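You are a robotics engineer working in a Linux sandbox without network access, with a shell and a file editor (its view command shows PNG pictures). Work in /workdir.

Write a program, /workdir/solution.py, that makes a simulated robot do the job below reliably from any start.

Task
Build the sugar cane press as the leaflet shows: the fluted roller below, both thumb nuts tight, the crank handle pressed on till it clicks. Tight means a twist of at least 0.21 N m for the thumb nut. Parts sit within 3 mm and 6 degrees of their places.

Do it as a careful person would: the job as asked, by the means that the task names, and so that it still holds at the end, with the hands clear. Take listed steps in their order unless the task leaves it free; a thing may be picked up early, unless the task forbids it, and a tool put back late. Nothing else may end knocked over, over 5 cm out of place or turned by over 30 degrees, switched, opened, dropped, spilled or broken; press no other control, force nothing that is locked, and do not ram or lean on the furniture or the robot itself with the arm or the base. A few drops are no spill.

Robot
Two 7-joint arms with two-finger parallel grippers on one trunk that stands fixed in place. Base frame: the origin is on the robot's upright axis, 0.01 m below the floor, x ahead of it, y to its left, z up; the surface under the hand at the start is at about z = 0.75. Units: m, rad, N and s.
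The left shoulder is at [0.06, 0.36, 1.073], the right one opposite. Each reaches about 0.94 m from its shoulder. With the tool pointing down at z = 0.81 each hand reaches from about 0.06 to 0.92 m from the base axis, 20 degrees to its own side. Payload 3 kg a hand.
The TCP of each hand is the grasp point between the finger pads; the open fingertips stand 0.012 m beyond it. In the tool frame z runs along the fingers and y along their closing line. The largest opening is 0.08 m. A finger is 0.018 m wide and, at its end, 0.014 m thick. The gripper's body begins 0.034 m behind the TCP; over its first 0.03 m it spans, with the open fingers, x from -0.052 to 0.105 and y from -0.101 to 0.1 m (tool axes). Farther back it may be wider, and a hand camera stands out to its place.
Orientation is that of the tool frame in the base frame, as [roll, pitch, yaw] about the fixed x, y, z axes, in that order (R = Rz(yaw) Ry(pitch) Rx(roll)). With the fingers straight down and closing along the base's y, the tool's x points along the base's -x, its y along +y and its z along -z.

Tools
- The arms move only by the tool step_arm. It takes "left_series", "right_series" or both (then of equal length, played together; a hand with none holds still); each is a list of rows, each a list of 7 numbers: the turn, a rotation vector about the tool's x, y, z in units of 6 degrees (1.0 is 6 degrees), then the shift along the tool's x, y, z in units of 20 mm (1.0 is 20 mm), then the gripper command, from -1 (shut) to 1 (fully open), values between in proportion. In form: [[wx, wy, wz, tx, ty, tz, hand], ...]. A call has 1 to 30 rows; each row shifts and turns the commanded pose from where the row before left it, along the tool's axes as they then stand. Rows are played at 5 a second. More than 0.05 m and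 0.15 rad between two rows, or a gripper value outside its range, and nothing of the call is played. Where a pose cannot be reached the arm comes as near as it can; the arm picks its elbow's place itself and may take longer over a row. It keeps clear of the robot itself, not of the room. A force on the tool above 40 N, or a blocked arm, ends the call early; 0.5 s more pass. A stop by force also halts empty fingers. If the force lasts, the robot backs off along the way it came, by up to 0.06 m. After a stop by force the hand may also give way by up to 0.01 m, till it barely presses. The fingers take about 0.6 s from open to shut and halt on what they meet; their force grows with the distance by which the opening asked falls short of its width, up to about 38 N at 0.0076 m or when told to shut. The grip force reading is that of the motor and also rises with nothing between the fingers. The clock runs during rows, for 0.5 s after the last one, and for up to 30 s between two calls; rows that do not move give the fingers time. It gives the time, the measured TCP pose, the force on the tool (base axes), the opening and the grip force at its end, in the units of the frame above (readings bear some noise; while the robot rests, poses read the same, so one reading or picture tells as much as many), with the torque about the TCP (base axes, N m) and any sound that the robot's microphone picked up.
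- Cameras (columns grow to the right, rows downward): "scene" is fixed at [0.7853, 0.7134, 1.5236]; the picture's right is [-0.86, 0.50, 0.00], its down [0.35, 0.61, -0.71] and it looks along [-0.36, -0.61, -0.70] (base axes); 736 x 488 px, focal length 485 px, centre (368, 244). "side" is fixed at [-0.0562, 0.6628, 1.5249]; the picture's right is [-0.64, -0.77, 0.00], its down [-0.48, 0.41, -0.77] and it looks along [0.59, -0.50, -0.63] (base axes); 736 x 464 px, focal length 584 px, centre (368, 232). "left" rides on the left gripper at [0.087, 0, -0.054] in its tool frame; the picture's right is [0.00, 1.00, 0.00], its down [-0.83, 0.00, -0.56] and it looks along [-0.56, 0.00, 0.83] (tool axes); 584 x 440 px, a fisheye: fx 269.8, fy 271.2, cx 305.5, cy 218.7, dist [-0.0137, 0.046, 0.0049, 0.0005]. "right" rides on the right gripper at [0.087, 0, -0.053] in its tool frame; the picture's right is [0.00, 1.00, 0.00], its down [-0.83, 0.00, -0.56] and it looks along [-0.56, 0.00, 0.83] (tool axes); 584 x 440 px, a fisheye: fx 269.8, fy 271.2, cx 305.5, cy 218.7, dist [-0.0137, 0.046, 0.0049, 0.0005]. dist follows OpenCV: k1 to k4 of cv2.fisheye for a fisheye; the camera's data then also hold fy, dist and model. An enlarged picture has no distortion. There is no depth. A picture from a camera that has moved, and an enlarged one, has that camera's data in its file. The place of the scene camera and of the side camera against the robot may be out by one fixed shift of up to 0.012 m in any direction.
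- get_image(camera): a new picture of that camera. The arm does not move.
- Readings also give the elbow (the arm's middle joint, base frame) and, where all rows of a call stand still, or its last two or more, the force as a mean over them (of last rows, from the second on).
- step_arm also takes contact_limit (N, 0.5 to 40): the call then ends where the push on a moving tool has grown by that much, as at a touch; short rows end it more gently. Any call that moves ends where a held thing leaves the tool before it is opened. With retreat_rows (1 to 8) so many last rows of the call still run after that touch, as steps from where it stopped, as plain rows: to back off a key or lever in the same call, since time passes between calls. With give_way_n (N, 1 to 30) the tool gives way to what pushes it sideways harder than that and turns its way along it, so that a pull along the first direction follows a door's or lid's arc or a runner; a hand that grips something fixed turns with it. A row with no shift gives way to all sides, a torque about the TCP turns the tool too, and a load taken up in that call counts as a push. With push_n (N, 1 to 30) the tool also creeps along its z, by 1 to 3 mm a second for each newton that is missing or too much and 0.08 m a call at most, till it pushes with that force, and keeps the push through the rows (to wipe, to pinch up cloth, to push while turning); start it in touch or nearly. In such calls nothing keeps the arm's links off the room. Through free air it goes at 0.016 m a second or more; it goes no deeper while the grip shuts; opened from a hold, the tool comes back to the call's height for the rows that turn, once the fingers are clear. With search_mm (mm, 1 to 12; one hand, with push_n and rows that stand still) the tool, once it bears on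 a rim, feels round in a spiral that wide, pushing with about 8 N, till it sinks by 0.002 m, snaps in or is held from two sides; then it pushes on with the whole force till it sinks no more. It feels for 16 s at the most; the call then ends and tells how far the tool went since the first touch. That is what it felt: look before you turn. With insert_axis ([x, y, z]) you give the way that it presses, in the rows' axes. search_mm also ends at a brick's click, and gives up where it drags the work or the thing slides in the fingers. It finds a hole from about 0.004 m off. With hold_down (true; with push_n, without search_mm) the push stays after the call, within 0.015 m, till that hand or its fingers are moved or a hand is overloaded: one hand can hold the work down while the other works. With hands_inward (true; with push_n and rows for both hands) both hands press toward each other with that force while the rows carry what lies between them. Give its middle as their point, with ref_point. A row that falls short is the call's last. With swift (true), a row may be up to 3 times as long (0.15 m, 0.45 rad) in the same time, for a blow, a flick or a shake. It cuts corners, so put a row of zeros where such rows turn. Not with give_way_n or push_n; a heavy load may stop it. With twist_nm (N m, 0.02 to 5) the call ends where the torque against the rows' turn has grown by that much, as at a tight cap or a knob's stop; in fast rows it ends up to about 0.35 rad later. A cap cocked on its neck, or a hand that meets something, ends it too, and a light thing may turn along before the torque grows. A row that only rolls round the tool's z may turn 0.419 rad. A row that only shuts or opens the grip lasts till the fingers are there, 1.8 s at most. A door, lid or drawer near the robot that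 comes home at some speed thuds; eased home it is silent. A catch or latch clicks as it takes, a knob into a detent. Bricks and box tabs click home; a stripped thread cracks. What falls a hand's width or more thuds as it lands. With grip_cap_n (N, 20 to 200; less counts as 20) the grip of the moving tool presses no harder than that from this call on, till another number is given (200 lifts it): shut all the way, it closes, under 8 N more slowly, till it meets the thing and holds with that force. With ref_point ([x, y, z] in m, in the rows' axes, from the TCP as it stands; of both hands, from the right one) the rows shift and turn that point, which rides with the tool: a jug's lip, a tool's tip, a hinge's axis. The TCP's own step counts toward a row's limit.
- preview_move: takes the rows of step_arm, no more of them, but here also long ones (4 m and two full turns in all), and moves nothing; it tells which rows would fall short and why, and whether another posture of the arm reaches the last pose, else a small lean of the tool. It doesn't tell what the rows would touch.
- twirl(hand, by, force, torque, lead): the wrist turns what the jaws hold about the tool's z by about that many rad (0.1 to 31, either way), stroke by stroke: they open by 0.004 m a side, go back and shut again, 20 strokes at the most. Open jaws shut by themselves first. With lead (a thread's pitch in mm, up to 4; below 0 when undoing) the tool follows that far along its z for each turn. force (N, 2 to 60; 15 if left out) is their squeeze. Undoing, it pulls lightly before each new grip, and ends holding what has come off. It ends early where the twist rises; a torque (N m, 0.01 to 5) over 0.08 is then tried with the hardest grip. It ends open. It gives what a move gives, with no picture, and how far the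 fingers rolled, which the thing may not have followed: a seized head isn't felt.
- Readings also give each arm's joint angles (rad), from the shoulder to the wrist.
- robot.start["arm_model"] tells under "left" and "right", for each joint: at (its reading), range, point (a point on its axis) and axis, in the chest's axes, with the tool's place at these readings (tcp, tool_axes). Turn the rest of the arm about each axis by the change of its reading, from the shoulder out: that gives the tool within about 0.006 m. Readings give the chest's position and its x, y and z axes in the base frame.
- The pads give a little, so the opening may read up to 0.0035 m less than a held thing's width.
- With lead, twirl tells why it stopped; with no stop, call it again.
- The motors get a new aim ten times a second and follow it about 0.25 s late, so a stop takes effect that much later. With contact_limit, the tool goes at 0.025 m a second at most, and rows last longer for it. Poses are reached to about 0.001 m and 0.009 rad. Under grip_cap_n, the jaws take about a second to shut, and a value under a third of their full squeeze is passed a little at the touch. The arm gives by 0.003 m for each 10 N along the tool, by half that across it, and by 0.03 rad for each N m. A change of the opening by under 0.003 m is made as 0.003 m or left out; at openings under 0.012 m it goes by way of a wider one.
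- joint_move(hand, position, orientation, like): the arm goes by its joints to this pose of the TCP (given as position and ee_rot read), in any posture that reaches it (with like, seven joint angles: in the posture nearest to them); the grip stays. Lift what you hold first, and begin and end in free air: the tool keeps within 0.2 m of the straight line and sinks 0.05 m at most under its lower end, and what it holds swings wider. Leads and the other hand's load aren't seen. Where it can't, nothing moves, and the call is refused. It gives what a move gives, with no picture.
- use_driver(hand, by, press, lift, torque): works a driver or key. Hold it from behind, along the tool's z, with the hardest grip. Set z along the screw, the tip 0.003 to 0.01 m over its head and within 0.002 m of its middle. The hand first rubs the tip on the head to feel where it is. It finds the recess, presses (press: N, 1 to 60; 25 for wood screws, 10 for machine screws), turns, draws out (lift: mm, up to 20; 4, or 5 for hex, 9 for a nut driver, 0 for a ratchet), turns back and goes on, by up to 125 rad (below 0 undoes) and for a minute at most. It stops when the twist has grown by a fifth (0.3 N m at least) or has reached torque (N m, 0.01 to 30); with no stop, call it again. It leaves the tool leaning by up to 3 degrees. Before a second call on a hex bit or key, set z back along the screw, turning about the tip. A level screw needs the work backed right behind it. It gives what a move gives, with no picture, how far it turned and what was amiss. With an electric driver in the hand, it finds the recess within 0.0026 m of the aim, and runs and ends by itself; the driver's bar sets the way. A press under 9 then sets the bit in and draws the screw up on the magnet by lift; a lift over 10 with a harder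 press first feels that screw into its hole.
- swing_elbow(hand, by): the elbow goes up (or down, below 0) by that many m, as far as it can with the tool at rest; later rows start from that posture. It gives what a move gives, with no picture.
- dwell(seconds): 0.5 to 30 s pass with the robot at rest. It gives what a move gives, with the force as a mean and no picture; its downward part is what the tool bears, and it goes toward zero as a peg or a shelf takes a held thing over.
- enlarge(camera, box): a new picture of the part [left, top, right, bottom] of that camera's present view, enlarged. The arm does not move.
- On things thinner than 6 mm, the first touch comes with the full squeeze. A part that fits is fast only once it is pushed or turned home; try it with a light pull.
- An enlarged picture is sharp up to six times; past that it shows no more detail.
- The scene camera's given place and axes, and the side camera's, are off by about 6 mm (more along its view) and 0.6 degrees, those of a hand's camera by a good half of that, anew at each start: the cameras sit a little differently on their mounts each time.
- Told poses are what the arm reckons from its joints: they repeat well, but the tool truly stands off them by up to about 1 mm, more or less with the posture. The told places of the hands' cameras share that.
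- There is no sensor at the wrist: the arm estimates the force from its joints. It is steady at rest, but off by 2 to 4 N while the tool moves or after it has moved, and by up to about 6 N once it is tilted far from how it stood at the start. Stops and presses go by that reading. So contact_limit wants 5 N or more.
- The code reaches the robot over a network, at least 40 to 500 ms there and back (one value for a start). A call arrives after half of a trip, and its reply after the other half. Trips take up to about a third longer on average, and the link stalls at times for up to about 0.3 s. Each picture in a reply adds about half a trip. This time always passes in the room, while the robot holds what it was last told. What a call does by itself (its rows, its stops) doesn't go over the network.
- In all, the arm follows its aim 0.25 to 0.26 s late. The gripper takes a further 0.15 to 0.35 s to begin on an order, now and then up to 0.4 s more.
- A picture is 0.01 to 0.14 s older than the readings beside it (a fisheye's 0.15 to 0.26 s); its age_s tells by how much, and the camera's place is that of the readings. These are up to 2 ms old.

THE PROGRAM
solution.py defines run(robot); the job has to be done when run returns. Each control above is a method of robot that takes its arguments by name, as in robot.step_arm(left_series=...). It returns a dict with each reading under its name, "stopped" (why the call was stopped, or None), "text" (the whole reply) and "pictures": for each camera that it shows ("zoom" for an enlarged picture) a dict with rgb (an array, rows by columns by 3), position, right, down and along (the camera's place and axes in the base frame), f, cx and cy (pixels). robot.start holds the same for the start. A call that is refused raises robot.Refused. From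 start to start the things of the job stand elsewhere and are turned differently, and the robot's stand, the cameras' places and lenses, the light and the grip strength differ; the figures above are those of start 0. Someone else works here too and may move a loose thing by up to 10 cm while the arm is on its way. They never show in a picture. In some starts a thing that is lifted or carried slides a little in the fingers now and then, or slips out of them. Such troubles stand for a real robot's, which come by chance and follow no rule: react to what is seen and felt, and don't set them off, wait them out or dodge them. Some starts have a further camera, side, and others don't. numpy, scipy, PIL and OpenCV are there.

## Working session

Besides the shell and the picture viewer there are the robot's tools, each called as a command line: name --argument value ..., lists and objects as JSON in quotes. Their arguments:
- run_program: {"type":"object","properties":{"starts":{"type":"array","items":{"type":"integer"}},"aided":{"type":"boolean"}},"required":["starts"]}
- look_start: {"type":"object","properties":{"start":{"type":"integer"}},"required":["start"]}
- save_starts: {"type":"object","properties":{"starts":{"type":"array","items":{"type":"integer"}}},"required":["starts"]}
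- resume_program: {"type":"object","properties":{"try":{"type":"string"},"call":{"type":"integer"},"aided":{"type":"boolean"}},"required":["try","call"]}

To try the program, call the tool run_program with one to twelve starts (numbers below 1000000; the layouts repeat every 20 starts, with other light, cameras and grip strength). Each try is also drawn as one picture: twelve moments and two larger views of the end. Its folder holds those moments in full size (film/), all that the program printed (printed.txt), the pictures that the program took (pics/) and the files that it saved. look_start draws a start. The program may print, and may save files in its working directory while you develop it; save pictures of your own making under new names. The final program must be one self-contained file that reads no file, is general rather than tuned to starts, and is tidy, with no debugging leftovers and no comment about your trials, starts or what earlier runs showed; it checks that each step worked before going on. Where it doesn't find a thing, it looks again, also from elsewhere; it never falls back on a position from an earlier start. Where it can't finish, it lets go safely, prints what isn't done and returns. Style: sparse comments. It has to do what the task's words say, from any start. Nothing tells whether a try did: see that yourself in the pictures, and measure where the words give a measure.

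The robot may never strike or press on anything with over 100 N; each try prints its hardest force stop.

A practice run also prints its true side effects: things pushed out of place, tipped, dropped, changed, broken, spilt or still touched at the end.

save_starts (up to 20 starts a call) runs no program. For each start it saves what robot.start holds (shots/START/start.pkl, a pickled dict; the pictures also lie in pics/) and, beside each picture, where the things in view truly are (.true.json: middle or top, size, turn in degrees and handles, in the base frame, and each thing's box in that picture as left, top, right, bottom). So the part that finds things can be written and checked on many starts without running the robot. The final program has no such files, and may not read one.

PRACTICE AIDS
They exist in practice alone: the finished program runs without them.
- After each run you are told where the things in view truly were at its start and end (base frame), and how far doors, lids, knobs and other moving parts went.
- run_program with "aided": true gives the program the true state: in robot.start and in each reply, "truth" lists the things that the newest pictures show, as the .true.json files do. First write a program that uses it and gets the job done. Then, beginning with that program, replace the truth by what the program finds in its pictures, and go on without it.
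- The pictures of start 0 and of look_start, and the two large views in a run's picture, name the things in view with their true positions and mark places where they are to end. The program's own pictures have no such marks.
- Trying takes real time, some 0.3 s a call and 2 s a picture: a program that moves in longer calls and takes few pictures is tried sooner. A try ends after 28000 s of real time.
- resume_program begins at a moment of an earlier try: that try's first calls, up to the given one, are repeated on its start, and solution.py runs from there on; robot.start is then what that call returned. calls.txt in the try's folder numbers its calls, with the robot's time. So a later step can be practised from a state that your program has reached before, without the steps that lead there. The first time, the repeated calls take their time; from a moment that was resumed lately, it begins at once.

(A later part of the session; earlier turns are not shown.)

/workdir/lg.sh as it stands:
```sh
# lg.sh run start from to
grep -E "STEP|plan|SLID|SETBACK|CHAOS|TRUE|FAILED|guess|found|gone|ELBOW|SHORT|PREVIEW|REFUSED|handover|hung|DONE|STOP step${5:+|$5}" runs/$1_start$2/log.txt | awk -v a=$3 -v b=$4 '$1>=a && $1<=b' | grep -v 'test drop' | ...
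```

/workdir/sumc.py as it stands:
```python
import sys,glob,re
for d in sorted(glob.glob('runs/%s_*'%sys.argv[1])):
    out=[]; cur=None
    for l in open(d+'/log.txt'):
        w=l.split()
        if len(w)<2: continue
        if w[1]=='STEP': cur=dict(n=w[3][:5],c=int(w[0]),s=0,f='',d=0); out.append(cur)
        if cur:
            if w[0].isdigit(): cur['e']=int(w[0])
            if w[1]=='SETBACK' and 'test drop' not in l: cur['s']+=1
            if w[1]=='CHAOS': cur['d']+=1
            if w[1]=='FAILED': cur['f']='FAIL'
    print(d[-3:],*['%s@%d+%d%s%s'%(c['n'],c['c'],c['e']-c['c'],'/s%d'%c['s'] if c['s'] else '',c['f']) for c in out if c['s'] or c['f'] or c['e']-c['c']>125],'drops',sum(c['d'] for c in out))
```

run_program --starts '[220,222,224,226,228,230,232,234,236,238]' --aided true

```text
start 220: the program ran to its end; ended at 2435 s after 995 calls; force stops 1, the hardest at 40 N; side effects: none; picture: runs/037_start220/film.png
truly, at the start (base frame, m): juice pan middle [0.348, 0.279, 0.764], turned 4.0 degrees; fluted roller middle [0.557, -0.274, 0.781], turned -180.0 degrees; smooth roller middle [0.639, -0.247, 0.781], turned -177.0 degrees; tall block middle [0.331, 0.085, 0.776], turned -156.0 degrees; short block middle [0.356, 0.153, 0.761], turned 25.0 degrees; tall block middle [0.438, 0.405, 0.776], turned 157.0 degrees; short block middle [0.528, 0.49, 0.761], turned 61.0 degrees; top bridge middle [0.559, 0.25, 0.763], turned 171.0 degrees; feed plate middle [0.539, 0.38, 0.806], turned -105.0 degrees; thumb nut middle [0.428, -0.368, 0.76], turned -51.0 degrees; thumb nut middle [0.545, -0.143, 0.76], turned -168.0 degrees; crank handle middle [0.415, -0.225, 0.762], turned 25.0 degrees; plate rest middle [0.539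, 0.38, 0.762], turned -105.0 degrees; roller rest middle [0.597, -0.252, 0.756], turned -84.0 degrees; cane press leaflet middle [0.826, -0.058, 0.882], turned -84.0 degrees; palm knob middle [0.35, 0.686, 0.767], turned -86.0 degrees
truly, at the end (base frame, m): juice pan middle [0.514, 0.005, 0.772], turned 95.0 degrees; fluted roller middle [0.515, -0.012, 0.829], turned -176.0 degrees; smooth roller middle [0.513, 0.006, 0.882], turned 4.0 degrees; tall block middle [0.518, -0.059, 0.856], turned -86.0 degrees; short block middle [0.518, -0.059, 0.894], turned -87.0 degrees; tall block middle [0.508, 0.071, 0.856], turned 94.0 degrees; short block middle [0.508, 0.071, 0.894], turned 95.0 degrees; top bridge middle [0.513, 0.006, 0.92], turned -86.0 degrees; feed plate middle [0.468, 0.004, 0.856], turned 94.0 degrees; thumb nut middle [0.498, -0.06, 0.925], turned -120.0 degrees; thumb nut middle [0.528, 0.073, 0.925], turned -26.0 degrees; crank handle middle [0.524, -0.123, 0.804], turned 5.0 degrees

start 222: the program ran to its end; ended at 3101 s after 1108 calls; force stops 0; side effects: none; picture: runs/037_start222/film.png
truly, at the start (base frame, m): juice pan middle [0.366, 0.317, 0.754], turned -178.0 degrees; fluted roller middle [0.547, -0.32, 0.772], turned 149.0 degrees; smooth roller middle [0.631, -0.34, 0.772], turned 152.0 degrees; tall block middle [0.329, -0.142, 0.767], turned -152.0 degrees; short block middle [0.312, 0.197, 0.752], turned -113.0 degrees; tall block middle [0.558, 0.046, 0.767], turned -125.0 degrees; short block middle [0.462, 0.067, 0.752], turned -12.0 degrees; top bridge middle [0.439, 0.154, 0.753], turned 22.0 degrees; feed plate middle [0.57, 0.231, 0.796], turned -101.0 degrees; thumb nut middle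 [0.614, -0.084, 0.75], turned -37.0 degrees; thumb nut middle [0.347, -0.038, 0.75], turned -59.0 degrees; crank handle middle [0.395, -0.334, 0.752], turned -16.0 degrees; roller rest middle [0.593, -0.322, 0.747], turned -115.0 degrees; plate rest middle [0.57, 0.231, 0.752], turned -101.0 degrees; cane press leaflet middle [0.807, -0.041, 0.873], turned -84.0 degrees
truly, at the end (base frame, m): juice pan middle [0.488, -0.1, 0.762], turned 95.0 degrees; fluted roller middle [0.489, -0.119, 0.82], turned -176.0 degrees; smooth roller middle [0.488, -0.101, 0.873], turned 5.0 degrees; tall block middle [0.493, -0.166, 0.847], turned -86.0 degrees; short block middle [0.482, -0.036, 0.885], turned 95.0 degrees; tall block middle [0.483, -0.035, 0.847], turned 95.0 degrees; short block middle [0.493, -0.166, 0.885], turned 94.0 degrees; top bridge middle [0.488, -0.101, 0.911], turned -86.0 degrees; feed plate middle [0.442, -0.104, 0.847], turned -86.0 degrees; thumb nut middle [0.473, -0.167, 0.916], turned -173.0 degrees; thumb nut middle [0.503, -0.034, 0.916], turned -21.0 degrees; crank handle middle [0.498, -0.23, 0.795], turned 6.0 degrees

start 224: the program ran to its end; ended at 3487 s after 1156 calls; force stops 0; side effects: cp block was dropped, not set down; cp drive was dropped, not set down; picture: runs/037_start224/film.png
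truly, at the start (base frame, m): juice pan middle [0.37, 0.241, 0.762], turned 83.0 degrees; fluted roller middle [0.495, -0.385, 0.78], turned 172.0 degrees; smooth roller middle [0.579, -0.369, 0.78], turned 175.0 degrees; tall block middle [0.516, 0.17, 0.775], turned -94.0 degrees; short block middle [0.271, 0.001, 0.76], turned 56.0 degrees; tall block middle [0.386, -0.024, 0.775], turned -36.0 degrees; short block middle [0.338, -0.155, 0.76], turned -133.0 degrees; top bridge middle [0.457, 0.062, 0.761], turned 11.0 degrees; feed plate middle [0.501, 0.249, 0.804], turned -66.0 degrees; thumb nut middle [0.617, -0.258, 0.758], turned -167.0 degrees; thumb nut middle [0.387, -0.282, 0.758], turned 81.0 degrees; crank handle middle [0.398, -0.403, 0.76], turned -4.0 degrees; plate rest middle [0.501, 0.249, 0.76], turned -66.0 degrees; roller rest middle [0.537, -0.368, 0.755], turned -92.0 degrees; cane press leaflet middle [0.799, -0.215, 0.881], turned -86.0 degrees
truly, at the end (base frame, m): juice pan middle [0.491, -0.129, 0.77], turned 92.0 degrees; fluted roller middle [0.492, -0.15, 0.828], turned -179.0 degrees; smooth roller middle [0.492, -0.132, 0.881], turned 0.0 degrees; tall block middle [0.492, -0.066, 0.855], turned 91.0 degrees; short block middle [0.492, -0.067, 0.893], turned 90.0 degrees; tall block middle [0.493, -0.197, 0.855], turned 90.0 degrees; short block middle [0.492, -0.196, 0.893], turned 90.0 degrees; top bridge middle [0.493, -0.131, 0.919], turned 91.0 degrees; feed plate middle [0.446, -0.131, 0.855], turned 91.0 degrees; thumb nut middle [0.472, -0.196, 0.924], turned 15.0 degrees; thumb nut middle [0.511, -0.066, 0.924], turned 140.0 degrees; crank handle middle [0.493, -0.261, 0.803], turned 2.0 degrees

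start 226: the program ran to its end; ended at 1824 s after 730 calls; force stops 0; side effects: cp spacer on the floor; picture: runs/037_start226/film.png
truly, at the start (base frame, m): juice pan middle [0.392, 0.21, 0.759], turned -106.0 degrees; fluted roller middle [0.397, -0.353, 0.777], turned 170.0 degrees; smooth roller middle [0.482, -0.341, 0.777], turned 173.0 degrees; tall block middle [0.621, -0.221, 0.771], turned -163.0 degrees; short block middle [0.327, 0.33, 0.757], turned -54.0 degrees; tall block middle [0.29, -0.159, 0.771], turned -105.0 degrees; short block middle [0.331, 0.004, 0.757], turned 173.0 degrees; top bridge middle [0.595, 0.039, 0.758], turned -62.0 degrees; feed plate middle [0.653, 0.265, 0.801], turned -104.0 degrees; thumb nut middle [0.605, -0.301, 0.755], turned -135.0 degrees; thumb nut middle [0.436, -0.499, 0.755], turned -77.0 degrees; crank handle middle [0.272, -0.442, 0.757], turned -7.0 degrees; plate rest middle [0.653, 0.265, 0.757], turned -104.0 degrees; roller rest middle [0.441, -0.338, 0.752], turned -94.0 degrees
truly, at the end (base frame, m): juice pan middle [0.47, -0.104, 0.767], turned -92.0 degrees; fluted roller middle [0.469, -0.121, 0.824], turned 178.0 degrees; smooth roller middle [0.482, -0.341, 0.777], turned 176.0 degrees; tall block middle [0.473, -0.039, 0.851], turned -92.0 degrees; short block middle [0.327, 0.33, 0.757], turned -54.0 degrees; tall block middle [0.783, 0.128, 0.016], turned 102.0 degrees; short block middle [0.331, 0.004, 0.757], turned 173.0 degrees; top bridge middle [0.595, 0.039, 0.758], turned -62.0 degrees; feed plate middle [0.653, 0.265, 0.801], turned -104.0 degrees; thumb nut middle [0.605, -0.301, 0.755], turned -135.0 degrees; thumb nut middle [0.436, -0.499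, 0.755], turned -77.0 degrees; crank handle middle [0.272, -0.442, 0.757], turned -7.0 degrees; plate rest middle [0.653, 0.265, 0.757], turned -104.0 degrees; cane press leaflet middle [0.786, -0.151, 0.878], turned -90.0 degrees

start 228: the program ran to its end; ended at 2477 s after 806 calls; force stops 0; side effects: cp drive on the floor; picture: runs/037_start228/film.png
truly, at the start (base frame, m): juice pan middle [0.409, -0.016, 0.76], turned -31.0 degrees; fluted roller middle [0.595, -0.415, 0.778], turned -159.0 degrees; smooth roller middle [0.662, -0.361, 0.778], turned -156.0 degrees; tall block middle [0.438, 0.3, 0.773], turned 88.0 degrees; short block middle [0.76, 0.089, 0.758], turned 178.0 degrees; tall block middle [0.437, 0.168, 0.773], turned 175.0 degrees; short block middle [0.706, 0.27, 0.758], turned 48.0 degrees; top bridge middle [0.592, 0.119, 0.759], turned 18.0 degrees; feed plate middle [0.566, 0.272, 0.802], turned -91.0 degrees; thumb nut middle [0.598, -0.223, 0.756], turned -39.0 degrees; thumb nut middle [0.407, -0.451, 0.756], turned 5.0 degrees; crank handle middle [0.421, -0.338, 0.758], turned 31.0 degrees; plate rest middle [0.566, 0.272, 0.758], turned -91.0 degrees; palm knob middle [0.451, 0.573, 0.764], turned -88.0 degrees; roller rest middle [0.624, -0.38, 0.753], turned -63.0 degrees
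truly, at the end (base frame, m): juice pan middle [0.594, 0.139, 0.768], turned -8.0 degrees; fluted roller middle [0.147, -0.237, 0.031], turned -74.0 degrees; smooth roller middle [0.662, -0.361, 0.778], turned -158.0 degrees; tall block middle [0.525, 0.186, 0.757], turned 29.0 degrees; short block middle [0.76, 0.089, 0.758], turned 178.0 degrees; tall block middle [0.586, -0.047, 0.853], turned 93.0 degrees; short block middle [0.706, 0.27, 0.758], turned 48.0 degrees; top bridge middle [0.593, 0.12, 0.759], turned 18.0 degrees; feed plate middle [0.566, 0.272, 0.802], turned -91.0 degrees; thumb nut middle [0.598, -0.223, 0.756], turned -39.0 degrees; thumb nut middle [0.407, -0.451, 0.756], turned 5.0 degrees; crank handle middle [0.411, -0.35, 0.758], turned 41.0 degrees; plate rest middle [0.566, 0.272, 0.758], turned -91.0 degrees; palm knob middle [0.451, 0.573, 0.764], turned -88.0 degrees

start 230: the program ran to its end; ended at 2480 s after 885 calls; force stops 0; side effects: none; picture: runs/037_start230/film.png
truly, at the start (base frame, m): juice pan middle [0.374, 0.048, 0.752], turned 7.0 degrees; fluted roller middle [0.617, -0.404, 0.769], turned -148.0 degrees; smooth roller middle [0.672, -0.339, 0.769], turned -144.0 degrees; tall block middle [0.385, -0.192, 0.764], turned -149.0 degrees; short block middle [0.565, 0.168, 0.75], turned 139.0 degrees; tall block middle [0.48, 0.13, 0.764], turned -159.0 degrees; short block middle [0.428, -0.055, 0.75], turned -76.0 degrees; top bridge middle [0.435, 0.268, 0.751], turned 15.0 degrees; feed plate middle [0.574, 0.302, 0.794], turned -78.0 degrees; thumb nut middle [0.503, 0.048, 0.748], turned 1.0 degrees; thumb nut middle [0.399, -0.31, 0.748], turned 87.0 degrees; crank handle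 middle [0.427, -0.43, 0.75], turned 33.0 degrees; cane press leaflet middle [0.798, 0.06, 0.87], turned -85.0 degrees; plate rest middle [0.574, 0.302, 0.75], turned -78.0 degrees; roller rest middle [0.639, -0.365, 0.744], turned -52.0 degrees
truly, at the end (base frame, m): juice pan middle [0.57, -0.083, 0.76], turned -85.0 degrees; fluted roller middle [0.57, -0.102, 0.817], turned 5.0 degrees; smooth roller middle [0.569, -0.083, 0.87], turned -175.0 degrees; tall block middle [0.564, -0.019, 0.844], turned 94.0 degrees; short block middle [0.574, -0.148, 0.883], turned 94.0 degrees; tall block middle [0.574, -0.148, 0.844], turned -85.0 degrees; short block middle [0.564, -0.019, 0.883], turned -87.0 degrees; top bridge middle [0.569, -0.084, 0.908], turned -86.0 degrees; feed plate middle [0.523, -0.087, 0.844], turned -85.0 degrees; thumb nut middle [0.584, -0.017, 0.913], turned 131.0 degrees; thumb nut middle [0.554, -0.15, 0.913], turned 178.0 degrees; crank handle middle [0.579, -0.213, 0.792], turned 176.0 degrees

start 232: the program ran to its end; ended at 2691 s after 1048 calls; force stops 1, the hardest at 40 N; side effects: cp feed is still touched; cp bridge is still touched; picture: runs/037_start232/film.png
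truly, at the start (base frame, m): juice pan middle [0.353, 0.212, 0.751], turned 4.0 degrees; fluted roller middle [0.543, -0.399, 0.769], turned -155.0 degrees; smooth roller middle [0.606, -0.341, 0.769], turned -152.0 degrees; tall block middle [0.417, -0.235, 0.764], turned -48.0 degrees; short block middle [0.325, -0.116, 0.749], turned 171.0 degrees; tall block middle [0.327, 0.047, 0.764], turned -12.0 degrees; short block middle [0.566, 0.249, 0.749], turned 131.0 degrees; top bridge middle [0.52, 0.142, 0.75], turned -13.0 degrees; feed plate middle [0.442, 0.334, 0.793], turned -95.0 degrees; thumb nut middle [0.514, -0.226, 0.747], turned 97.0 degrees; thumb nut middle [0.341, -0.258, 0.747], turned 68.0 degrees; crank handle middle [0.35, -0.463, 0.749], turned 16.0 degrees; roller rest middle [0.57, -0.363, 0.744], turned -59.0 degrees; cane press leaflet middle [0.792, -0.096, 0.87], turned -90.0 degrees; plate rest middle [0.442, 0.334, 0.749], turned -95.0 degrees
truly, at the end (base frame, m): juice pan middle [0.49, -0.091, 0.759], turned 93.0 degrees; fluted roller middle [0.489, -0.109, 0.817], turned -178.0 degrees; smooth roller middle [0.556, -0.098, 0.798], turned -93.0 degrees; tall block middle [0.491, -0.156, 0.844], turned -87.0 degrees; short block middle [0.491, -0.157, 0.882], turned -88.0 degrees; tall block middle [0.486, -0.027, 0.844], turned -87.0 degrees; short block middle [0.486, -0.027, 0.882], turned -88.0 degrees; top bridge middle [0.488, -0.092, 0.908], turned -88.0 degrees; feed plate middle [0.472, 0.199, 0.801], turned -155.0 degrees; thumb nut middle [0.471, -0.158, 0.913], turned -80.0 degrees; thumb nut middle [0.506, -0.026, 0.913], turned -151.0 degrees; crank handle middle [0.35, -0.463, 0.749], turned 16.0 degrees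; plate rest middle [0.444, 0.334, 0.749], turned -94.0 degrees; palm knob middle [0.349, 0.593, 0.755], turned -88.0 degrees; cane press leaflet middle [0.792, -0.096, 0.87], turned -90.0 degrees

start 234: the program ran to its end; ended at 3112 s after 1064 calls; force stops 1, the hardest at 40 N; side effects: none; picture: runs/037_start234/film.png
truly, at the start (base frame, m): juice pan middle [0.564, 0.278, 0.763], turned 140.0 degrees; fluted roller middle [0.594, -0.461, 0.781], turned 173.0 degrees; smooth roller middle [0.679, -0.446, 0.781], turned 176.0 degrees; tall block middle [0.707, -0.237, 0.776], turned 119.0 degrees; short block middle [0.431, -0.205, 0.761], turned 31.0 degrees; tall block middle [0.428, -0.102, 0.776], turned 27.0 degrees; short block middle [0.722, 0.197, 0.761], turned 63.0 degrees; top bridge middle [0.539, 0.043, 0.762], turned 164.0 degrees; feed plate middle [0.716, 0.092, 0.805], turned -115.0 degrees; thumb nut middle [0.402, -0.016, 0.759], turned 77.0 degrees; thumb nut middle [0.373, -0.376, 0.759], turned -140.0 degrees; crank handle middle [0.386, -0.557, 0.761], turned 17.0 degrees; palm knob middle [0.546, 0.496, 0.767], turned -97.0 degrees; plate rest middle [0.716, 0.092, 0.761], turned -115.0 degrees
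truly, at the end (base frame, m): juice pan middle [0.577, -0.201, 0.771], turned 84.0 degrees; fluted roller middle [0.574, -0.22, 0.829], turned -7.0 degrees; smooth roller middle [0.576, -0.203, 0.882], turned 173.0 degrees; tall block middle [0.584, -0.137, 0.856], turned 83.0 degrees; short block middle [0.583, -0.137, 0.894], turned -97.0 degrees; tall block middle [0.569, -0.267, 0.856], turned -97.0 degrees; short block middle [0.569, -0.267, 0.894], turned 84.0 degrees; top bridge middle [0.577, -0.203, 0.92], turned 83.0 degrees; feed plate middle [0.531, -0.197, 0.856], turned 83.0 degrees; thumb nut middle [0.604, -0.14, 0.925], turned -156.0 degrees; thumb nut middle [0.549, -0.264, 0.925], turned -107.0 degrees; crank handle middle [0.562, -0.331, 0.804], turned -6.0 degrees

start 236: the program ran to its end; ended at 3178 s after 1155 calls; force stops 0; side effects: none; picture: runs/037_start236/film.png
truly, at the start (base frame, m): juice pan middle [0.631, 0.268, 0.75], turned -23.0 degrees; fluted roller middle [0.789, -0.462, 0.768], turned -171.0 degrees; smooth roller middle [0.866, -0.424, 0.768], turned -168.0 degrees; tall block middle [0.546, -0.054, 0.762], turned 15.0 degrees; short block middle [0.575, 0.129, 0.748], turned -25.0 degrees; tall block middle [0.867, -0.124, 0.762], turned 85.0 degrees; short block middle [0.581, -0.292, 0.748], turned -73.0 degrees; top bridge middle [0.851, 0.038, 0.749], turned -22.0 degrees; feed plate middle [0.683, 0.117, 0.792], turned -77.0 degrees; thumb nut middle [0.549, -0.172, 0.746], turned 45.0 degrees; thumb nut middle [0.515, -0.392, 0.746], turned 106.0 degrees; crank handle middle [0.601, -0.415, 0.748], turned -19.0 degrees; plate rest middle [0.683, 0.117, 0.748], turned -77.0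 degrees
truly, at the end (base frame, m): juice pan middle [0.725, -0.164, 0.758], turned -88.0 degrees; fluted roller middle [0.724, -0.181, 0.815], turned -178.0 degrees; smooth roller middle [0.723, -0.165, 0.868], turned -178.0 degrees; tall block middle [0.721, -0.1, 0.842], turned 92.0 degrees; short block middle [0.721, -0.099, 0.881], turned -88.0 degrees; tall block middle [0.725, -0.229, 0.842], turned -88.0 degrees; short block middle [0.726, -0.23, 0.881], turned 92.0 degrees; top bridge middle [0.724, -0.164, 0.906], turned 92.0 degrees; feed plate middle [0.682, 0.118, 0.792], turned -72.0 degrees; thumb nut middle [0.742, -0.099, 0.911], turned -2.0 degrees; thumb nut middle [0.706, -0.23, 0.911], turned 72.0 degrees; crank handle middle [0.768, -0.279, 0.748], turned -34.0 degrees

start 238: the program ran to its end; ended at 3251 s after 1285 calls; force stops 0; side effects: cp drive was dropped, not set down; cp block was dropped, not set down; cp idler was dropped, not set down; picture: runs/037_start238/film.png
truly, at the start (base frame, m): juice pan middle [0.35, 0.264, 0.764], turned -142.0 degrees; fluted roller middle [0.481, -0.483, 0.782], turned -169.0 degrees; smooth roller middle [0.556, -0.442, 0.782], turned -166.0 degrees; tall block middle [0.351, 0.034, 0.776], turned -147.0 degrees; short block middle [0.321, -0.03, 0.762], turned -73.0 degrees; tall block middle [0.381, -0.176, 0.776], turned 113.0 degrees; short block middle [0.332, -0.301, 0.762], turned 112.0 degrees; top bridge middle [0.518, 0.038, 0.763], turned 41.0 degrees; feed plate middle [0.507, 0.177, 0.806], turned -69.0 degrees; thumb nut middle [0.298, -0.356, 0.76], turned 94.0 degrees; thumb nut middle [0.666, -0.221, 0.76], turned 5.0 degrees; crank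 handle middle [0.342, -0.492, 0.762], turned 0.0 degrees; roller rest middle [0.516, -0.454, 0.757], turned -73.0 degrees
truly, at the end (base frame, m): juice pan middle [0.507, -0.187, 0.772], turned -86.0 degrees; fluted roller middle [0.508, -0.207, 0.829], turned 3.0 degrees; smooth roller middle [0.507, -0.19, 0.882], turned 3.0 degrees; tall block middle [0.504, -0.125, 0.856], turned 93.0 degrees; short block middle [0.504, -0.125, 0.895], turned -87.0 degrees; tall block middle [0.511, -0.255, 0.856], turned 93.0 degrees; short block middle [0.51, -0.255, 0.895], turned -87.0 degrees; top bridge middle [0.508, -0.191, 0.92], turned -87.0 degrees; feed plate middle [0.461, -0.192, 0.857], turned -87.0 degrees; thumb nut middle [0.524, -0.124, 0.925], turned -169.0 degrees; thumb nut middle [0.491, -0.256, 0.925], turned -135.0 degrees; crank handle middle [0.514, -0.318, 0.804], turned 4.0 degrees
```

```bash
cd /workdir; python3 sumc.py 037; for s in 224 238; do echo == $s; grep -E "CHAOS|SOUND|TRUE|left the tool" runs/037_start$s/log.txt | sed -E 's/ +/ /g' | cut -c1-130 | head -42; done
```

```text
220 juice@54+97/s1 short@479+88/s1 feed@775+142/s2 drops 12
222 juice@53+151/s1 thumb@737+188/s1 feed@925+95/s1 drops 12
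224 short@495+243/s3 thumb@872+126 feed@998+88/s1 drops 12
226 juice@54+99/s1 tall@272+458/s4FAIL drops 4
228 juice@54+134/s4FAIL flute@188+422/s4FAIL tall@666+140/s5FAIL drops 3
230 crank@746+139/s2 drops 12
232 juice@53+118/s2 flute@171+96/s1 smoot@403+104/s4FAIL thumb@783+137/s2 feed@920+128/s4FAIL drops 11
234 juice@53+88/s1 flute@141+151/s2 short@557+119/s2 thumb@809+120/s1 drops 12
236 flute@110+98/s1 feed@811+253/s5FAIL crank@1064+91/s4FAIL drops 11
238 flute@137+159/s2 tall@296+116/s1 tall@412+112/s1 thumb@854+253/s3 drops 12
== 224
 66 CHAOS 19 37 [-50.6 164.3 66.3 0.3 0.4 0.3]
 71 TRUE juice pan (-78, 225, 29) [-0. 57.] 101 tilt 22
 118 SOUND heard thud
 118 CHAOS 21 28 [ 71.9 -40. 190.8 -0.2 -0. -1.5]
 123 TRUE fluted roller (99, -77, 24) [-0. 48.] -180 tilt 90
 207 CHAOS 17 31 [ 70.3 159.3 64.2 -0.8 1.2 18.2]
 212 TRUE tall block (27, 301, 26) [-1. 52.] -95 tilt 0
 212 TRUE tall block (34, 156, 18) [-1. 37.] -64 tilt 90
 299 CHAOS 27 36 [-33.9 -12.6 132.8 0.2 -33.6 -0. ]
 304 TRUE tall block (0, 64, 107) [ 80. 133.] 91 tilt 0
 304 TRUE tall block (-160, 39, 19) [-0. 38.] -149 tilt 90
 395 CHAOS 7 27 [ 69.3 -190.9 51.4 -0.3 -0.3 -0.1]
 450 SOUND heard thud
 450 CHAOS 22 25 [-26.1 54.4 194.5 0.1 -0.1 -0.1]
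 455 TRUE short block (-219, 134, 11) [-1. 23.] 55 tilt 0
 455 TRUE short block (-181, 54, 10) [-1. 21.] -27 tilt 90
 556 SOUND heard thud
 556 CHAOS 24 32 [ 58.9 -32.6 170.8 -10.9 24.6 5.4]
 563 TRUE short block (1, 64, 144) [132. 156.] 89 tilt 0
 563 TRUE short block (193, -17, 18) [-1. 37.] -78 tilt 90
 751 CHAOS 15 29 [ -0.5 173.1 149.7 -0.3 0. -30.6]
 756 TRUE top bridge (0, 181, 13) [-0. 26.] 58 tilt 0
 811 CHAOS 16 27 [112.1 7.4 145.8 3.8 -2.7 -61.9]
 816 TRUE thumb nut (140, -5, 10) [-0. 20.] -14 tilt 180
 816 TRUE thumb nut (-106, -150, 10) [-0. 20.] 81 tilt 0
 938 CHAOS 11 33 [ 122.2 104.3 36.2 0.3 0.1 -104.2]
 943 TRUE thumb nut (129, 151, 10) [-0. 20.] -64 tilt 0
 943 TRUE thumb nut (20, 65, 176) [166. 186.] 140 tilt 0
1009 CHAOS 11 40 [-100.3 300.1 14.9 -0.1 -0.3 -0. ]
1014 TRUE feed plate (-124, 318, 3) [-0. 5.] -82 tilt 90
1099 CHAOS 13 21 [ -56.8 -114.9 86.6 -0.4 0.2 -0.6]
1104 TRUE crank handle (-47, -164, 12) [-0. 24.] 11 tilt 90
1139 SOUND heard snap
== 238
 66 CHAOS 26 58 [-86.5 311.1 43. 0. 0.1 169.3]
 71 TRUE juice pan (-82, 338, 13) [-1. 27.] 95 tilt 0
 149 SOUND heard thud
 149 CHAOS 19 26 [-11.6 -67.3 217.6 -0.5 0.1 7.1]
 154 TRUE fluted roller (-188, -284, 24) [-8. 54.] -131 tilt 90
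 307 CHAOS 5 23 [-153.9 4.3 13.4 -0.3 0.4 11.9]
 312 TRUE tall block (-146, 232, 26) [-1. 52.] -150 tilt 0
 312 TRUE tall block (-147, 3, 25) [-1. 52.] 104 tilt 0
 338 STOP step_arm stopped in row 8 (left hand): the held thing left the tool; the commanded pose is now the measured one
 338 SETBACK the left hand didn't arrive (stopped in row 8 (left hand): the held thing left the tool; the commanded pose is now th
 465 CHAOS 14 33 [-148.3 65. 15.2 -0.1 0.2 0.1]
 470 TRUE tall block (0, 63, 105) [ 79. 132.] 90 tilt 0
 470 TRUE tall block (-139, 65, 10) [-1. 21.] 90 tilt 90
 535 SOUND heard thud
 535 CHAOS 27 33 [ 36.3 -43.1 210.9 -0.2 -0. -25. ]
 540 TRUE smooth roller (167, -98, 23) [-1. 47.] -31 tilt 90
 590 SOUND heard thud
 590 CHAOS 24 26 [-12.3 59.2 194.1 -0.1 -0.1 0.6]
 595 TRUE short block (-179, 170, 12) [-1. 23.] -76 tilt 0
 595 TRUE short block (-130, -49, 11) [-1. 23.] -22 tilt 0
 649 CHAOS 15 25 [-86.6 -70.9 115.5 -0.6 2.1 36.6]
 656 TRUE short block (-1, 65, 144) [132. 156.] -90 tilt 0
 656 TRUE short block (-135, -92, 11) [-1. 23.] -58 tilt 0
 709 CHAOS 7 31 [ 68.2 156.4 22.2 0.3 -0.6 97.9]
 714 TRUE top bridge (46, 191, 12) [-1. 25.] 23 tilt 0
 771 CHAOS 7 54 [-193.4 -64.1 14.5 -0.2 -0.2 -89.5]
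 776 TRUE thumb nut (-205, -72, 10) [-1. 19.] 118 tilt 0
 776 TRUE thumb nut (207, -59, 9) [-1. 19.] 15 tilt 0
 887 CHAOS 21 34 [ 64.8 -161.6 75.1 -1.9 0.5 -28.2]
 892 TRUE thumb nut (20, 64, 174) [164. 184.] -172 tilt 0
 892 TRUE thumb nut (73, -214, 14) [-2. 29.] -157 tilt 157
1118 CHAOS 25 40 [-69.2 131.4 92.1 -0.2 -0.1 8. ]
1123 TRUE feed plate (-69, 147, 49) [-1. 99.] -82 tilt 0
1225 CHAOS 9 67 [-150.6 233.5 25.6 -0. -0.3 89.1]
1230 TRUE crank handle (-116, 265, 11) [-1. 23.] 85 tilt 90
1268 SOUND heard snap
```

```bash
cd /workdir && for d in runs/02[0-9]_* runs/031_* runs/035_* runs/036_*; do if ! grep -q CHAOS $d/log.txt 2>/dev/null; then n=$(grep -c "thud" $d/log.txt 2>/dev/null); [ "$n" != 0 ] && [ -n "$n" ] && echo $d $n; fi; done; bash lg.sh 037 226 272 330; echo; bash lg.sh 037 228 54 230 "gripped|sighted"; echo ...; bash lg.sh 037 228 666 810 "gripped|sighted"
```

```text
runs/031_start156 1
 272 STEP 3 tall block 588.6 951
 272 plan right stop cost 3.35 width 0.038 [325. -85. 763. -14. -33. -0. 157.] [428. 138. 794. 2. 54. 0. 178.]
 290 plan right cost 0.32 width 0.022 [420. 138. 792. -14. 1. 0. 88.] [ 467. -169. 872. 1. 14. 0. -2.]
 301 CHAOS 24 33 [-50. 4. 116.9 0.9 -1.7 14.2]
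 306 TRUE tall block (0, 65, 106) [ 80. 133.] -90 tilt 0
 306 TRUE tall block (302, 244, -730) [-740. -718.] 104 tilt 90
 312 guess tall block 0.56 [ 35.9 -30.4 42.9 -70.4 68.6 70.4]
 321 found tall block [-6.3 34.3 34.7 83.1 -9.5 8.5] 0.62
 321 SETBACK the tall block can't be taken as it seems to lie
 330 guess tall block 0.47 [40.2 21.3 59.9 90. 0.9 0.9]

 54 found juice pan [-175.7 103.1 0.4 0.1 0. 56.8] 0.94
 54 found top bridge [ 12.5 230.7 0.1 -0. -0. 106. ] 0.93
 54 found fluted roller [ -14.8 -287. 31.9 -0. -0. 24.7] 0.88
 54 found tall block [-134.2 418.1 0.6 0. -0. -4.4] 0.84
 54 found crank handle [-216.9 -199.4 11.6 -0. -0. 29.1] 0.83
 54 found smooth roller [ 61.8 -251.9 31.8 0. -0. 24.6] 0.82
 54 found feed plate [ -7.9 384.1 6.4 0. 0.2 -3.3] 0.82
 54 found thumb nut [-196.7 -331. -0.1 -0. -0. -3.1] 0.81
 54 found tall block [-140. 286.4 0.1 0. -0. 82. ] 0.79
 54 found thumb nut [ 3.6 -110.8 0.1 -0. 0. 1. ] 0.78
 54 found short block [178.5 194. 0.8 -0. -0. 86. ] 0.75
 54 found short block [133.1 377. 0.1 -0. -0. 135.4] 0.75
 54 STEP 0 juice pan 83.9 118
 54 plan left cost 0.66 width 0.003 [442. 39. 769. 4. 6. 0. -31.] [ 653. -108. 776. 7. 0. 0. -87.]
 57 sighted 0.84 [-0.3 -0.52 -1.54 -0.01 -0.01 0.07]
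 59 sighted 0.69 [ 0.05 0.02 -0.24 0.03 -0.13 -0.01]
 63 gripped [ 1.18 -0.68 0.44 0.15 0.09 0.56] width 3.0 36.1
 65 CHAOS 21 30 [-35.6 82.2 193.4 0.3 -0.1 -0.1]
 70 TRUE juice pan (13, 256, 21) [ 8. 37.] -7 tilt 180
 76 gone top bridge 0.48
 76 guess juice pan 0.87 [ 13.7 257.1 5.3 -0.1 -0.7 83.9]
 85 gone top bridge 0.47
 85 found juice pan [ 13.8 256.4 5.3 0.1 0.4 83.6] 0.81
 85 found top bridge [ 13.1 231.1 0.1 -0.1 0.1 105.7] 0.69
 85 plan left cost 0.78 width 0.003 [597. 209. 773. 0. 7. 0. -4.] [ 653. -108. 776. 7. 0. 0. -87.]
 88 sighted 0.7 [-0.6 0.36 1.67 0.01 -0.01 -0.21]
 90 sighted 0.71 [ 0.13 -0.39 -0.55 0.01 -0. -0.22]
 93 gripped [-0.16 0.12 17.36 -0.06 0.04 0.02] width 24.3 0.1
 95 SETBACK the juice pan isn't where it was seen
 105 gone top bridge 0.48
 105 guess juice pan 0.79 [ 13.7 254.3 4.9 0.3 0.3 82.5]
 114 gone top bridge 0.46
 114 found juice pan [ 13.7 254.1 5.4 0.5 0.3 82.6] 0.75
 114 plan right cost 0.55 width 0.003 [599. 79. 774. 0. 1. 0. 175.] [ 527. -126. 776. 0. 0. 0. 93.]
 119 sighted 0.75 [-0.22 -0.02 0.81 0.01 -0. -0.27]
 121 sighted 0.8 [ 0.46 -0.56 1.37 -0.01 0.01 -0.06]
 124 gripped [ 0.6 0.38 19.41 -0.01 -0.03 -0.32] width 23.9 0.1
 126 SETBACK the juice pan isn't where it was seen
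 138 guess juice pan 0.7 [ 14.1 254.4 5.2 0.2 0.6 82.2]
 147 found juice pan [ 13.9 254.2 5.4 0.6 0.3 82.5] 0.64
 147 plan left cost 0.66 width 0.003 [598. 207. 774. 1. 8. 0. -5.] [ 653. -108. 776. 7. 0. 0. -87.]
 150 sighted 0.68 [-0.4 0.52 2.18 0.01 -0.01 -0.21]
 152 sighted 0.68 [-0.03 -0.37 -0.32 0.01 0. -0.13]
 155 gripped [ 0.58 -0.31 17.14 -0.02 0.05 -0.32] width 23.8 0.0
 157 SETBACK the juice pan isn't where it was seen
 167 guess juice pan 0.64 [ 14.9 251.8 4.3 -0.3 0.2 80.8]
 176 found juice pan [ 14.5 251.6 5.4 0.1 0.1 80.9] 0.56
 176 plan right cost 0.54 width 0.003 [598. 76. 774. -0. 0. 0. 173.] [ 527. -126. 776. 0. 0. 0. 93.]
 181 sighted 0.71 [ 0.29 0.14 1.06 0.01 0. -0.16]
 183 sighted 0.77 [ 0.06 -0.59 1.22 -0. 0.01 -0.12]
 186 gripped [ 0.47 -0.41 18.83 0.02 -0.04 -0.24] width 23.9 0.0
 188 SETBACK the juice pan isn't where it was seen
 188 FAILED 0 the juice pan isn't where it was seen
 188 STEP 1 fluted roller 457.9 727
 188 plan right cost 0.29 width 0.0474 [ 591. -406. 780. -0. -0. -0. 117.] [ 590. -119. 828. 0. 0. 0. 93.]
 191 sighted 0.84 [-0.26 -0.38 0.18 0.03 0.02 -0.01]
 193 sighted 0.78 [-0.4 -0.16 -0.22 0.04 0.02 0.22]
 197 gripped [-0.4 0.4 0.33 -0.19 0.33 0.15] width 47.3 36.3
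 199 CHAOS 26 31 [-24.9 -36.1 216.7 -0.1 -0.3 3. ]
 204 TRUE fluted roller (-448, -108, -716) [-747. -685.] -76 tilt 90
 210 guess fluted roller 0.31 [ -8.2 168.9 75.9 4. 28. 113. ]
 219 guess fluted roller 0.38 [201. -68.3 115.7 -3.7 -8.4 -2.7]
...
 666 STEP 3 tall block 2072.2 3934
 666 plan right stop cost 3.27 width 0.038 [536. 165. 765. 40. 20. 0. -64.] [426. 75. 796. 38. 24. 0. 123.]
 671 sighted 0.82 [-0.37 -0.66 -1.77 0. -0. 0.03]
 673 sighted 0.97 [ 0.74 0.15 2.31 0. 0. -0.1 ]
 676 gripped [ 0.76 1.04 27.19 0.08 -0.21 0.08] width 54.0 0.1
 678 SETBACK the tall block isn't where it was seen
 690 guess tall block 0.79 [-61.5 324.7 10.8 88.6 18.5 18.5]
 699 found tall block [-61.8 324.4 10.2 88.6 18.4 18.4] 0.88
 699 plan right stop cost 3.32 width 0.038 [526. 186. 768. 32. 16. 0. 116.] [421. 93. 773. -54. -2. -0. 93.]
 704 sighted 0.9 [-0.04 -0.12 2.05 0.01 -0. -0.01]
 706 sighted 0.83 [ 0.19 0.13 -0.4 0.01 0. 0.07]
 709 gripped [ 1.14 0.77 28.71 -0.48 -0.66 -0.35] width 54.0 0.0
 711 SETBACK the tall block isn't where it was seen
 723 guess tall block 0.7 [-61.8 324.8 11.9 88.6 18.4 18.4]
 732 found tall block [-61.7 324.3 10.7 88.6 18.5 18.5] 0.8
 732 plan right stop cost 3.31 width 0.038 [536. 165. 765. 40. 20. 0. -64.] [426. 75. 796. 38. 24. 0. 123.]
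 737 sighted 0.82 [-0.1 -0.41 -1.06 0. -0. 0.04]
 739 sighted 0.97 [ 0.29 0.18 1.8 0. 0. -0.08]
 742 gripped [ 0.91 0.61 27.33 0.14 -0.46 0.19] width 54.0 0.1
 744 SETBACK the tall block isn't where it was seen
 756 guess tall block 0.64 [-61.5 324.7 11.3 88.6 18.4 18.4]
 765 found tall block [-61.9 324.4 11.2 88.6 18.5 18.5] 0.72
 765 plan left stop cost 3.26 width 0.038 [536. 165. 766. 40. 20. 0. -64.] [ 429. 82. 796. -2. 45. 0. -177.]
 768 sighted 0.8 [-0.09 -0.4 -1.82 0. -0. 0.01]
 770 sighted 0.97 [ 0.02 0.22 1.85 0. 0. -0.04]
 773 gripped [ 0.3 0.36 27.71 0.16 -0.39 -0.01] width 54.0 0.1
 775 SETBACK the tall block isn't where it was seen
 785 guess tall block 0.56 [-61.8 324.8 11.5 88.6 18.5 18.5]
 794 found tall block [-61.8 324.5 10.6 88.6 18.4 18.5] 0.64
 794 plan right stop cost 3.31 width 0.038 [536. 165. 765. 40. 20. 0. -64.] [426. 75. 796. 38. 24. 0. 123.]
 799 sighted 0.8 [-0.14 -0.98 -1.03 -0. -0. 0.08]
 801 sighted 0.97 [ 0.31 0.36 1.65 0. 0. -0.11]
 804 gripped [ 0.4 0.74 27.64 0.2 -0.2 0.06] width 54.0 0.1
 806 SETBACK the tall block isn't where it was seen
 806 FAILED 3 the tall block isn't where it was seen
```

```bash
cd /workdir && grep -h -B2 "STOP step_arm.*left the tool" runs/03[1-7]_*/log.txt | grep -E "carry|STOP" | sed -E 's/ +/ /g; s/\(.*//; s/STOP step_arm stopped in//' | paste - - | cut -c1-150; bash lg.sh 037 232 403 510 "gripped"; bash lg.sh 037 232 920 1050 "gripped|taken|put down"
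```

```text
 251 carry 39 [53, 81, 40, 40, 40, 41, 41, 42, 160, 199, 199, 198, 220]	 252  row 18 
 311 carry 23 [38, 38, 53, 136, 218, 218, 218, 218]	 312  row 26 
 374 carry 28 [64, 66, 64, 56, 145, 165, 191, 209, 210, 213]	 375  row 17 
 460 carry 64 [30, 30, 51, 55, 55, 78, 56, 50, 31, 31, 31, 31, 31, 30, 30, 30, 30, 30, 30, 187, 210, 213]	 461  row 7 
 537 carry 42 [41, 124, 124, 53, 40, 36, 36, 36, 81, 81, 80, 67, 36, 35]	 538  row 15 
 383 carry 41 [39, 39, 39, 39, 39, 39, 39, 39, 39, 48, 79, 145, 207, 219]	 384  row 28 
 470 carry 25 [38, 58, 59, 159, 196, 218, 218, 218, 221]	 471  row 13 
 623 carry 34 [138, 138, 113, 113, 113, 113, 113, 123, 213, 213, 278, 218]	 624  row 4 
 244 carry 25 [38, 38, 38, 136, 218, 218, 218, 218, 220]	 245  row 11 
 418 carry 36 [138, 138, 138, 114, 114, 114, 114, 114, 124, 150, 165, 300]	 419  row 23 
 128 carry 26 [62, 62, 86, 87, 87, 87, 144, 242, 242]	 129  row 23 
 240 carry 26 [62, 62, 62, 62, 112, 118, 182, 242, 242]	 241  row 5 
 332 carry 41 [39, 39, 57, 57, 44, 39, 39, 39, 39, 39, 90, 146, 207, 219]	 333  row 6 
 362 carry 29 [40, 40, 40, 40, 40, 40, 78, 136, 208, 220]	 363  row 21 
 219 carry 44 [40, 40, 40, 40, 40, 40, 40, 40, 40, 40, 40, 106, 171, 220, 220]	 220  row 8 
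 572 carry 26 [38, 38, 38, 132, 137, 218, 218, 218, 218]	 573  row 7 
 151 carry 20 [51, 106, 177, 217, 220, 219, 216]	 152  row 8 
 949 carry 19 [29, 29, 29, 39, 51, 117, 83]	 950  row 5 
 227  row 6 	 379 carry 28 [35, 42, 49, 56, 63, 67, 69, 69, 68, 79]
 380  row 14 	 115 carry 40 [62, 91, 64, 65, 75, 77, 65, 64, 64, 81, 86, 178, 242, 233]
 116  row 16 	 325 carry 27 [30, 30, 30, 30, 30, 160, 193, 208, 210]
 326  row 11 	 221 carry 36 [43, 49, 65, 42, 59, 59, 48, 48, 39, 126, 197, 219]
 222  row 9 	 293 carry 61 [41, 49, 49, 49, 60, 41, 41, 41, 69, 69, 41, 41, 41, 41, 41, 41, 41, 159, 171, 221, 213]
 294  row 27 	 100 carry 43 [40, 60, 58, 39, 40, 41, 42, 43, 43, 59, 59, 216, 216, 216, 135]
 101  row 19 	 522 carry 24 [38, 39, 39, 105, 129, 137, 219, 219]
 523  row 13 	 857 carry 24 [191, 237, 229, 214, 276, 286, 285, 299]
 858  row 10 	 97 carry 19 [37, 56, 156, 216, 216, 216, 135]
 98  row 15 	 127 carry 17 [41, 160, 216, 216, 216, 216]
 128  row 12 	1013 carry 32 [40, 43, 43, 43, 44, 44, 50, 59, 63, 63, 88]
1014  row 7 	 567 carry 40 [36, 45, 40, 39, 46, 52, 57, 58, 58, 54, 50, 41, 38, 50]
 568  row 20 	 599 carry 22 [34, 42, 43, 42, 42, 42, 39, 50]
 600  row 22 	 337 carry 36 [62, 63, 64, 65, 65, 105, 112, 72, 146, 153, 218, 242]
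 338  row 8 	
 403 STEP 4 smooth roller 855.9 1400
 403 plan right cost 0.16 width 0.048 [ 607. -342. 771. 0. 0. 0. -59.] [488. -92. 873. 0. 0. 0. 92.]
 413 gripped [-0.17 -0.4 -0.01 0.14 0.07 -0. ] width 47.4 35.8
 415 CHAOS 26 29 [ 19.1 -12.9 203.8 0.2 -0. -12.4]
 420 TRUE smooth roller (67, -9, 60) [ 16. 105.] -95 tilt 101
 426 guess smooth roller 0.84 [ 68.2 -8.3 60.9 -33.8 22.7 74.4]
 435 found smooth roller [ 68.8 -8.3 60.3 -10. -6.3 80.4] 0.9
 435 SETBACK the smooth roller can't be taken as it seems to lie
 444 guess smooth roller 0.76 [ 68.7 -8.2 60. 19.1 -39.9 80.8]
 453 found smooth roller [ 68.7 -8.3 60.9 -19. 4.2 78.7] 0.79
 453 SETBACK the smooth roller can't be taken as it seems to lie
 462 guess smooth roller 0.7 [ 68.8 -8.3 60.3 19.6 -40.7 80.8]
 471 found smooth roller [68.5 -8.3 60.9 -9.8 -6.7 80.4] 0.72
 471 SETBACK the smooth roller can't be taken as it seems to lie
 480 guess smooth roller 0.6 [ 68.7 -8.2 60.2 -13.5 -2.1 79.8]
 498 guess smooth roller 0.49 [ 68.6 -8.3 60.5 -20.5 6.2 78.4]
 507 found smooth roller [ 68.7 -8.3 61.1 -21.8 7.8 78. ] 0.55
 507 SETBACK the smooth roller can't be taken as it seems to lie
 507 FAILED 4 the smooth roller can't be taken as it seems to lie
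 507 STEP 5 short block 1177.1 2216
 507 plan right cost 0.05 width 0.022 [567. 250. 763. -0. -0. -0. 221.] [485. -27. 897. 0. -0. 0. 2.]
 920 STEP 10 feed plate 2396.8 3671
 920 plan right cost 0.72 width 0.005 [442. 333. 844. 0. 0. 0. 86.] [442. -94. 894. 0. 0. 0. 92.]
 921 PREVIEW right hand would fall short: row 6 (row 6: the arm is stretched; short by 0.03 m and 0.0 rad; another posture of the arm reache
 922 plan left cost 0.99 width 0.005 [442. 333. 844. 0. 0. 0. -94.] [442. -94. 894. -0. -0. -0. -88.]
 933 gripped [-0.2 -0.12 0.43 0.13 0.28 0.1 ] width 4.8 36.1
 935 CHAOS 4 44 [-45.1 384.4 38.8 0.1 -0. -6.6]
 940 TRUE feed plate (-80, 434, 15) [-1. 31.] -97 tilt 105
 946 guess feed plate 0.97 [ -32.7 428.1 30.3 -140.4 8.9 106. ]
 955 found feed plate [ -32.3 428.3 29.6 -139.5 8.7 106.8] 0.97
 955 plan right cost 1.40 width 0.0115 [388. 339. 765. -1. -15. -0. 175.] [520. 178. 938. 45. -0. 0. 90.]
 966 gripped [-0.6 0.61 0.61 -0.17 -0.22 -0.05] width 11.3 35.9
 968 STOP step_arm stopped in row 26 (right hand): the arm was blocked (hand on something outside); the commanded pose is now the measured o
 968 SETBACK the right hand didn't arrive (stopped in row 26 (right hand): the arm was blocked (hand on something outside); the commanded po
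 973 put down [-0.61 1.26 0.07 0.11 -0.26 0.13]
 978 plan right cost 1.40 width 0.0115 [388. 338. 764. -1. -15. -0. -5.] [520. 178. 938. 45. -0. 0. 90.]
 987 gripped [-0.78 0.02 0.49 -0.09 0.09 -0.18] width 11.3 36.1
 989 STOP step_arm stopped in row 27 (right hand): the arm was blocked (hand on something outside); the commanded pose is now the measured o
 989 SETBACK the right hand didn't arrive (stopped in row 27 (right hand): the arm was blocked (hand on something outside); the commanded po
 998 put down [-0.08 1.05 0.04 0.24 -0.16 -0.16]
1003 plan right cost 1.40 width 0.0115 [388. 340. 764. -1. -15. -0. 176.] [520. 178. 938. 45. -0. 0. 90.]
1012 gripped [-0.57 0.14 0.13 0.01 0.17 0.21] width 11.3 35.6
1014 STOP step_arm stopped in row 7 (right hand): the held thing left the tool; the commanded pose is now the measured one
1014 SETBACK the right hand didn't arrive (stopped in row 7 (right hand): the held thing left the tool; the commanded pose is now the measur
1026 guess feed plate 0.99 [ -36.5 393.8 29.1 -139.7 8.4 106.8]
1035 found feed plate [ -36.4 393.9 28.2 -139.1 8.1 107.3] 0.97
1035 plan right cost 1.40 width 0.0115 [385. 304. 764. -1. -15. -0. 176.] [520. 178. 938. 45. -0. 0. 90.]
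1046 gripped [-0.08 -0.38 -0.25 0.04 0.01 -0.04] width 11.3 36.2
1048 STOP step_arm stopped in row 24 (right hand): the arm was blocked (hand on something outside); the commanded pose is now the measured o
1048 SETBACK the right hand didn't arrive (stopped in row 24 (right hand): the arm was blocked (hand on something outside); the commanded po
1048 FAILED 10 the right hand didn't arrive (stopped in row 24 (right hand): the arm was blocked (hand on something outside); the commanded 
```

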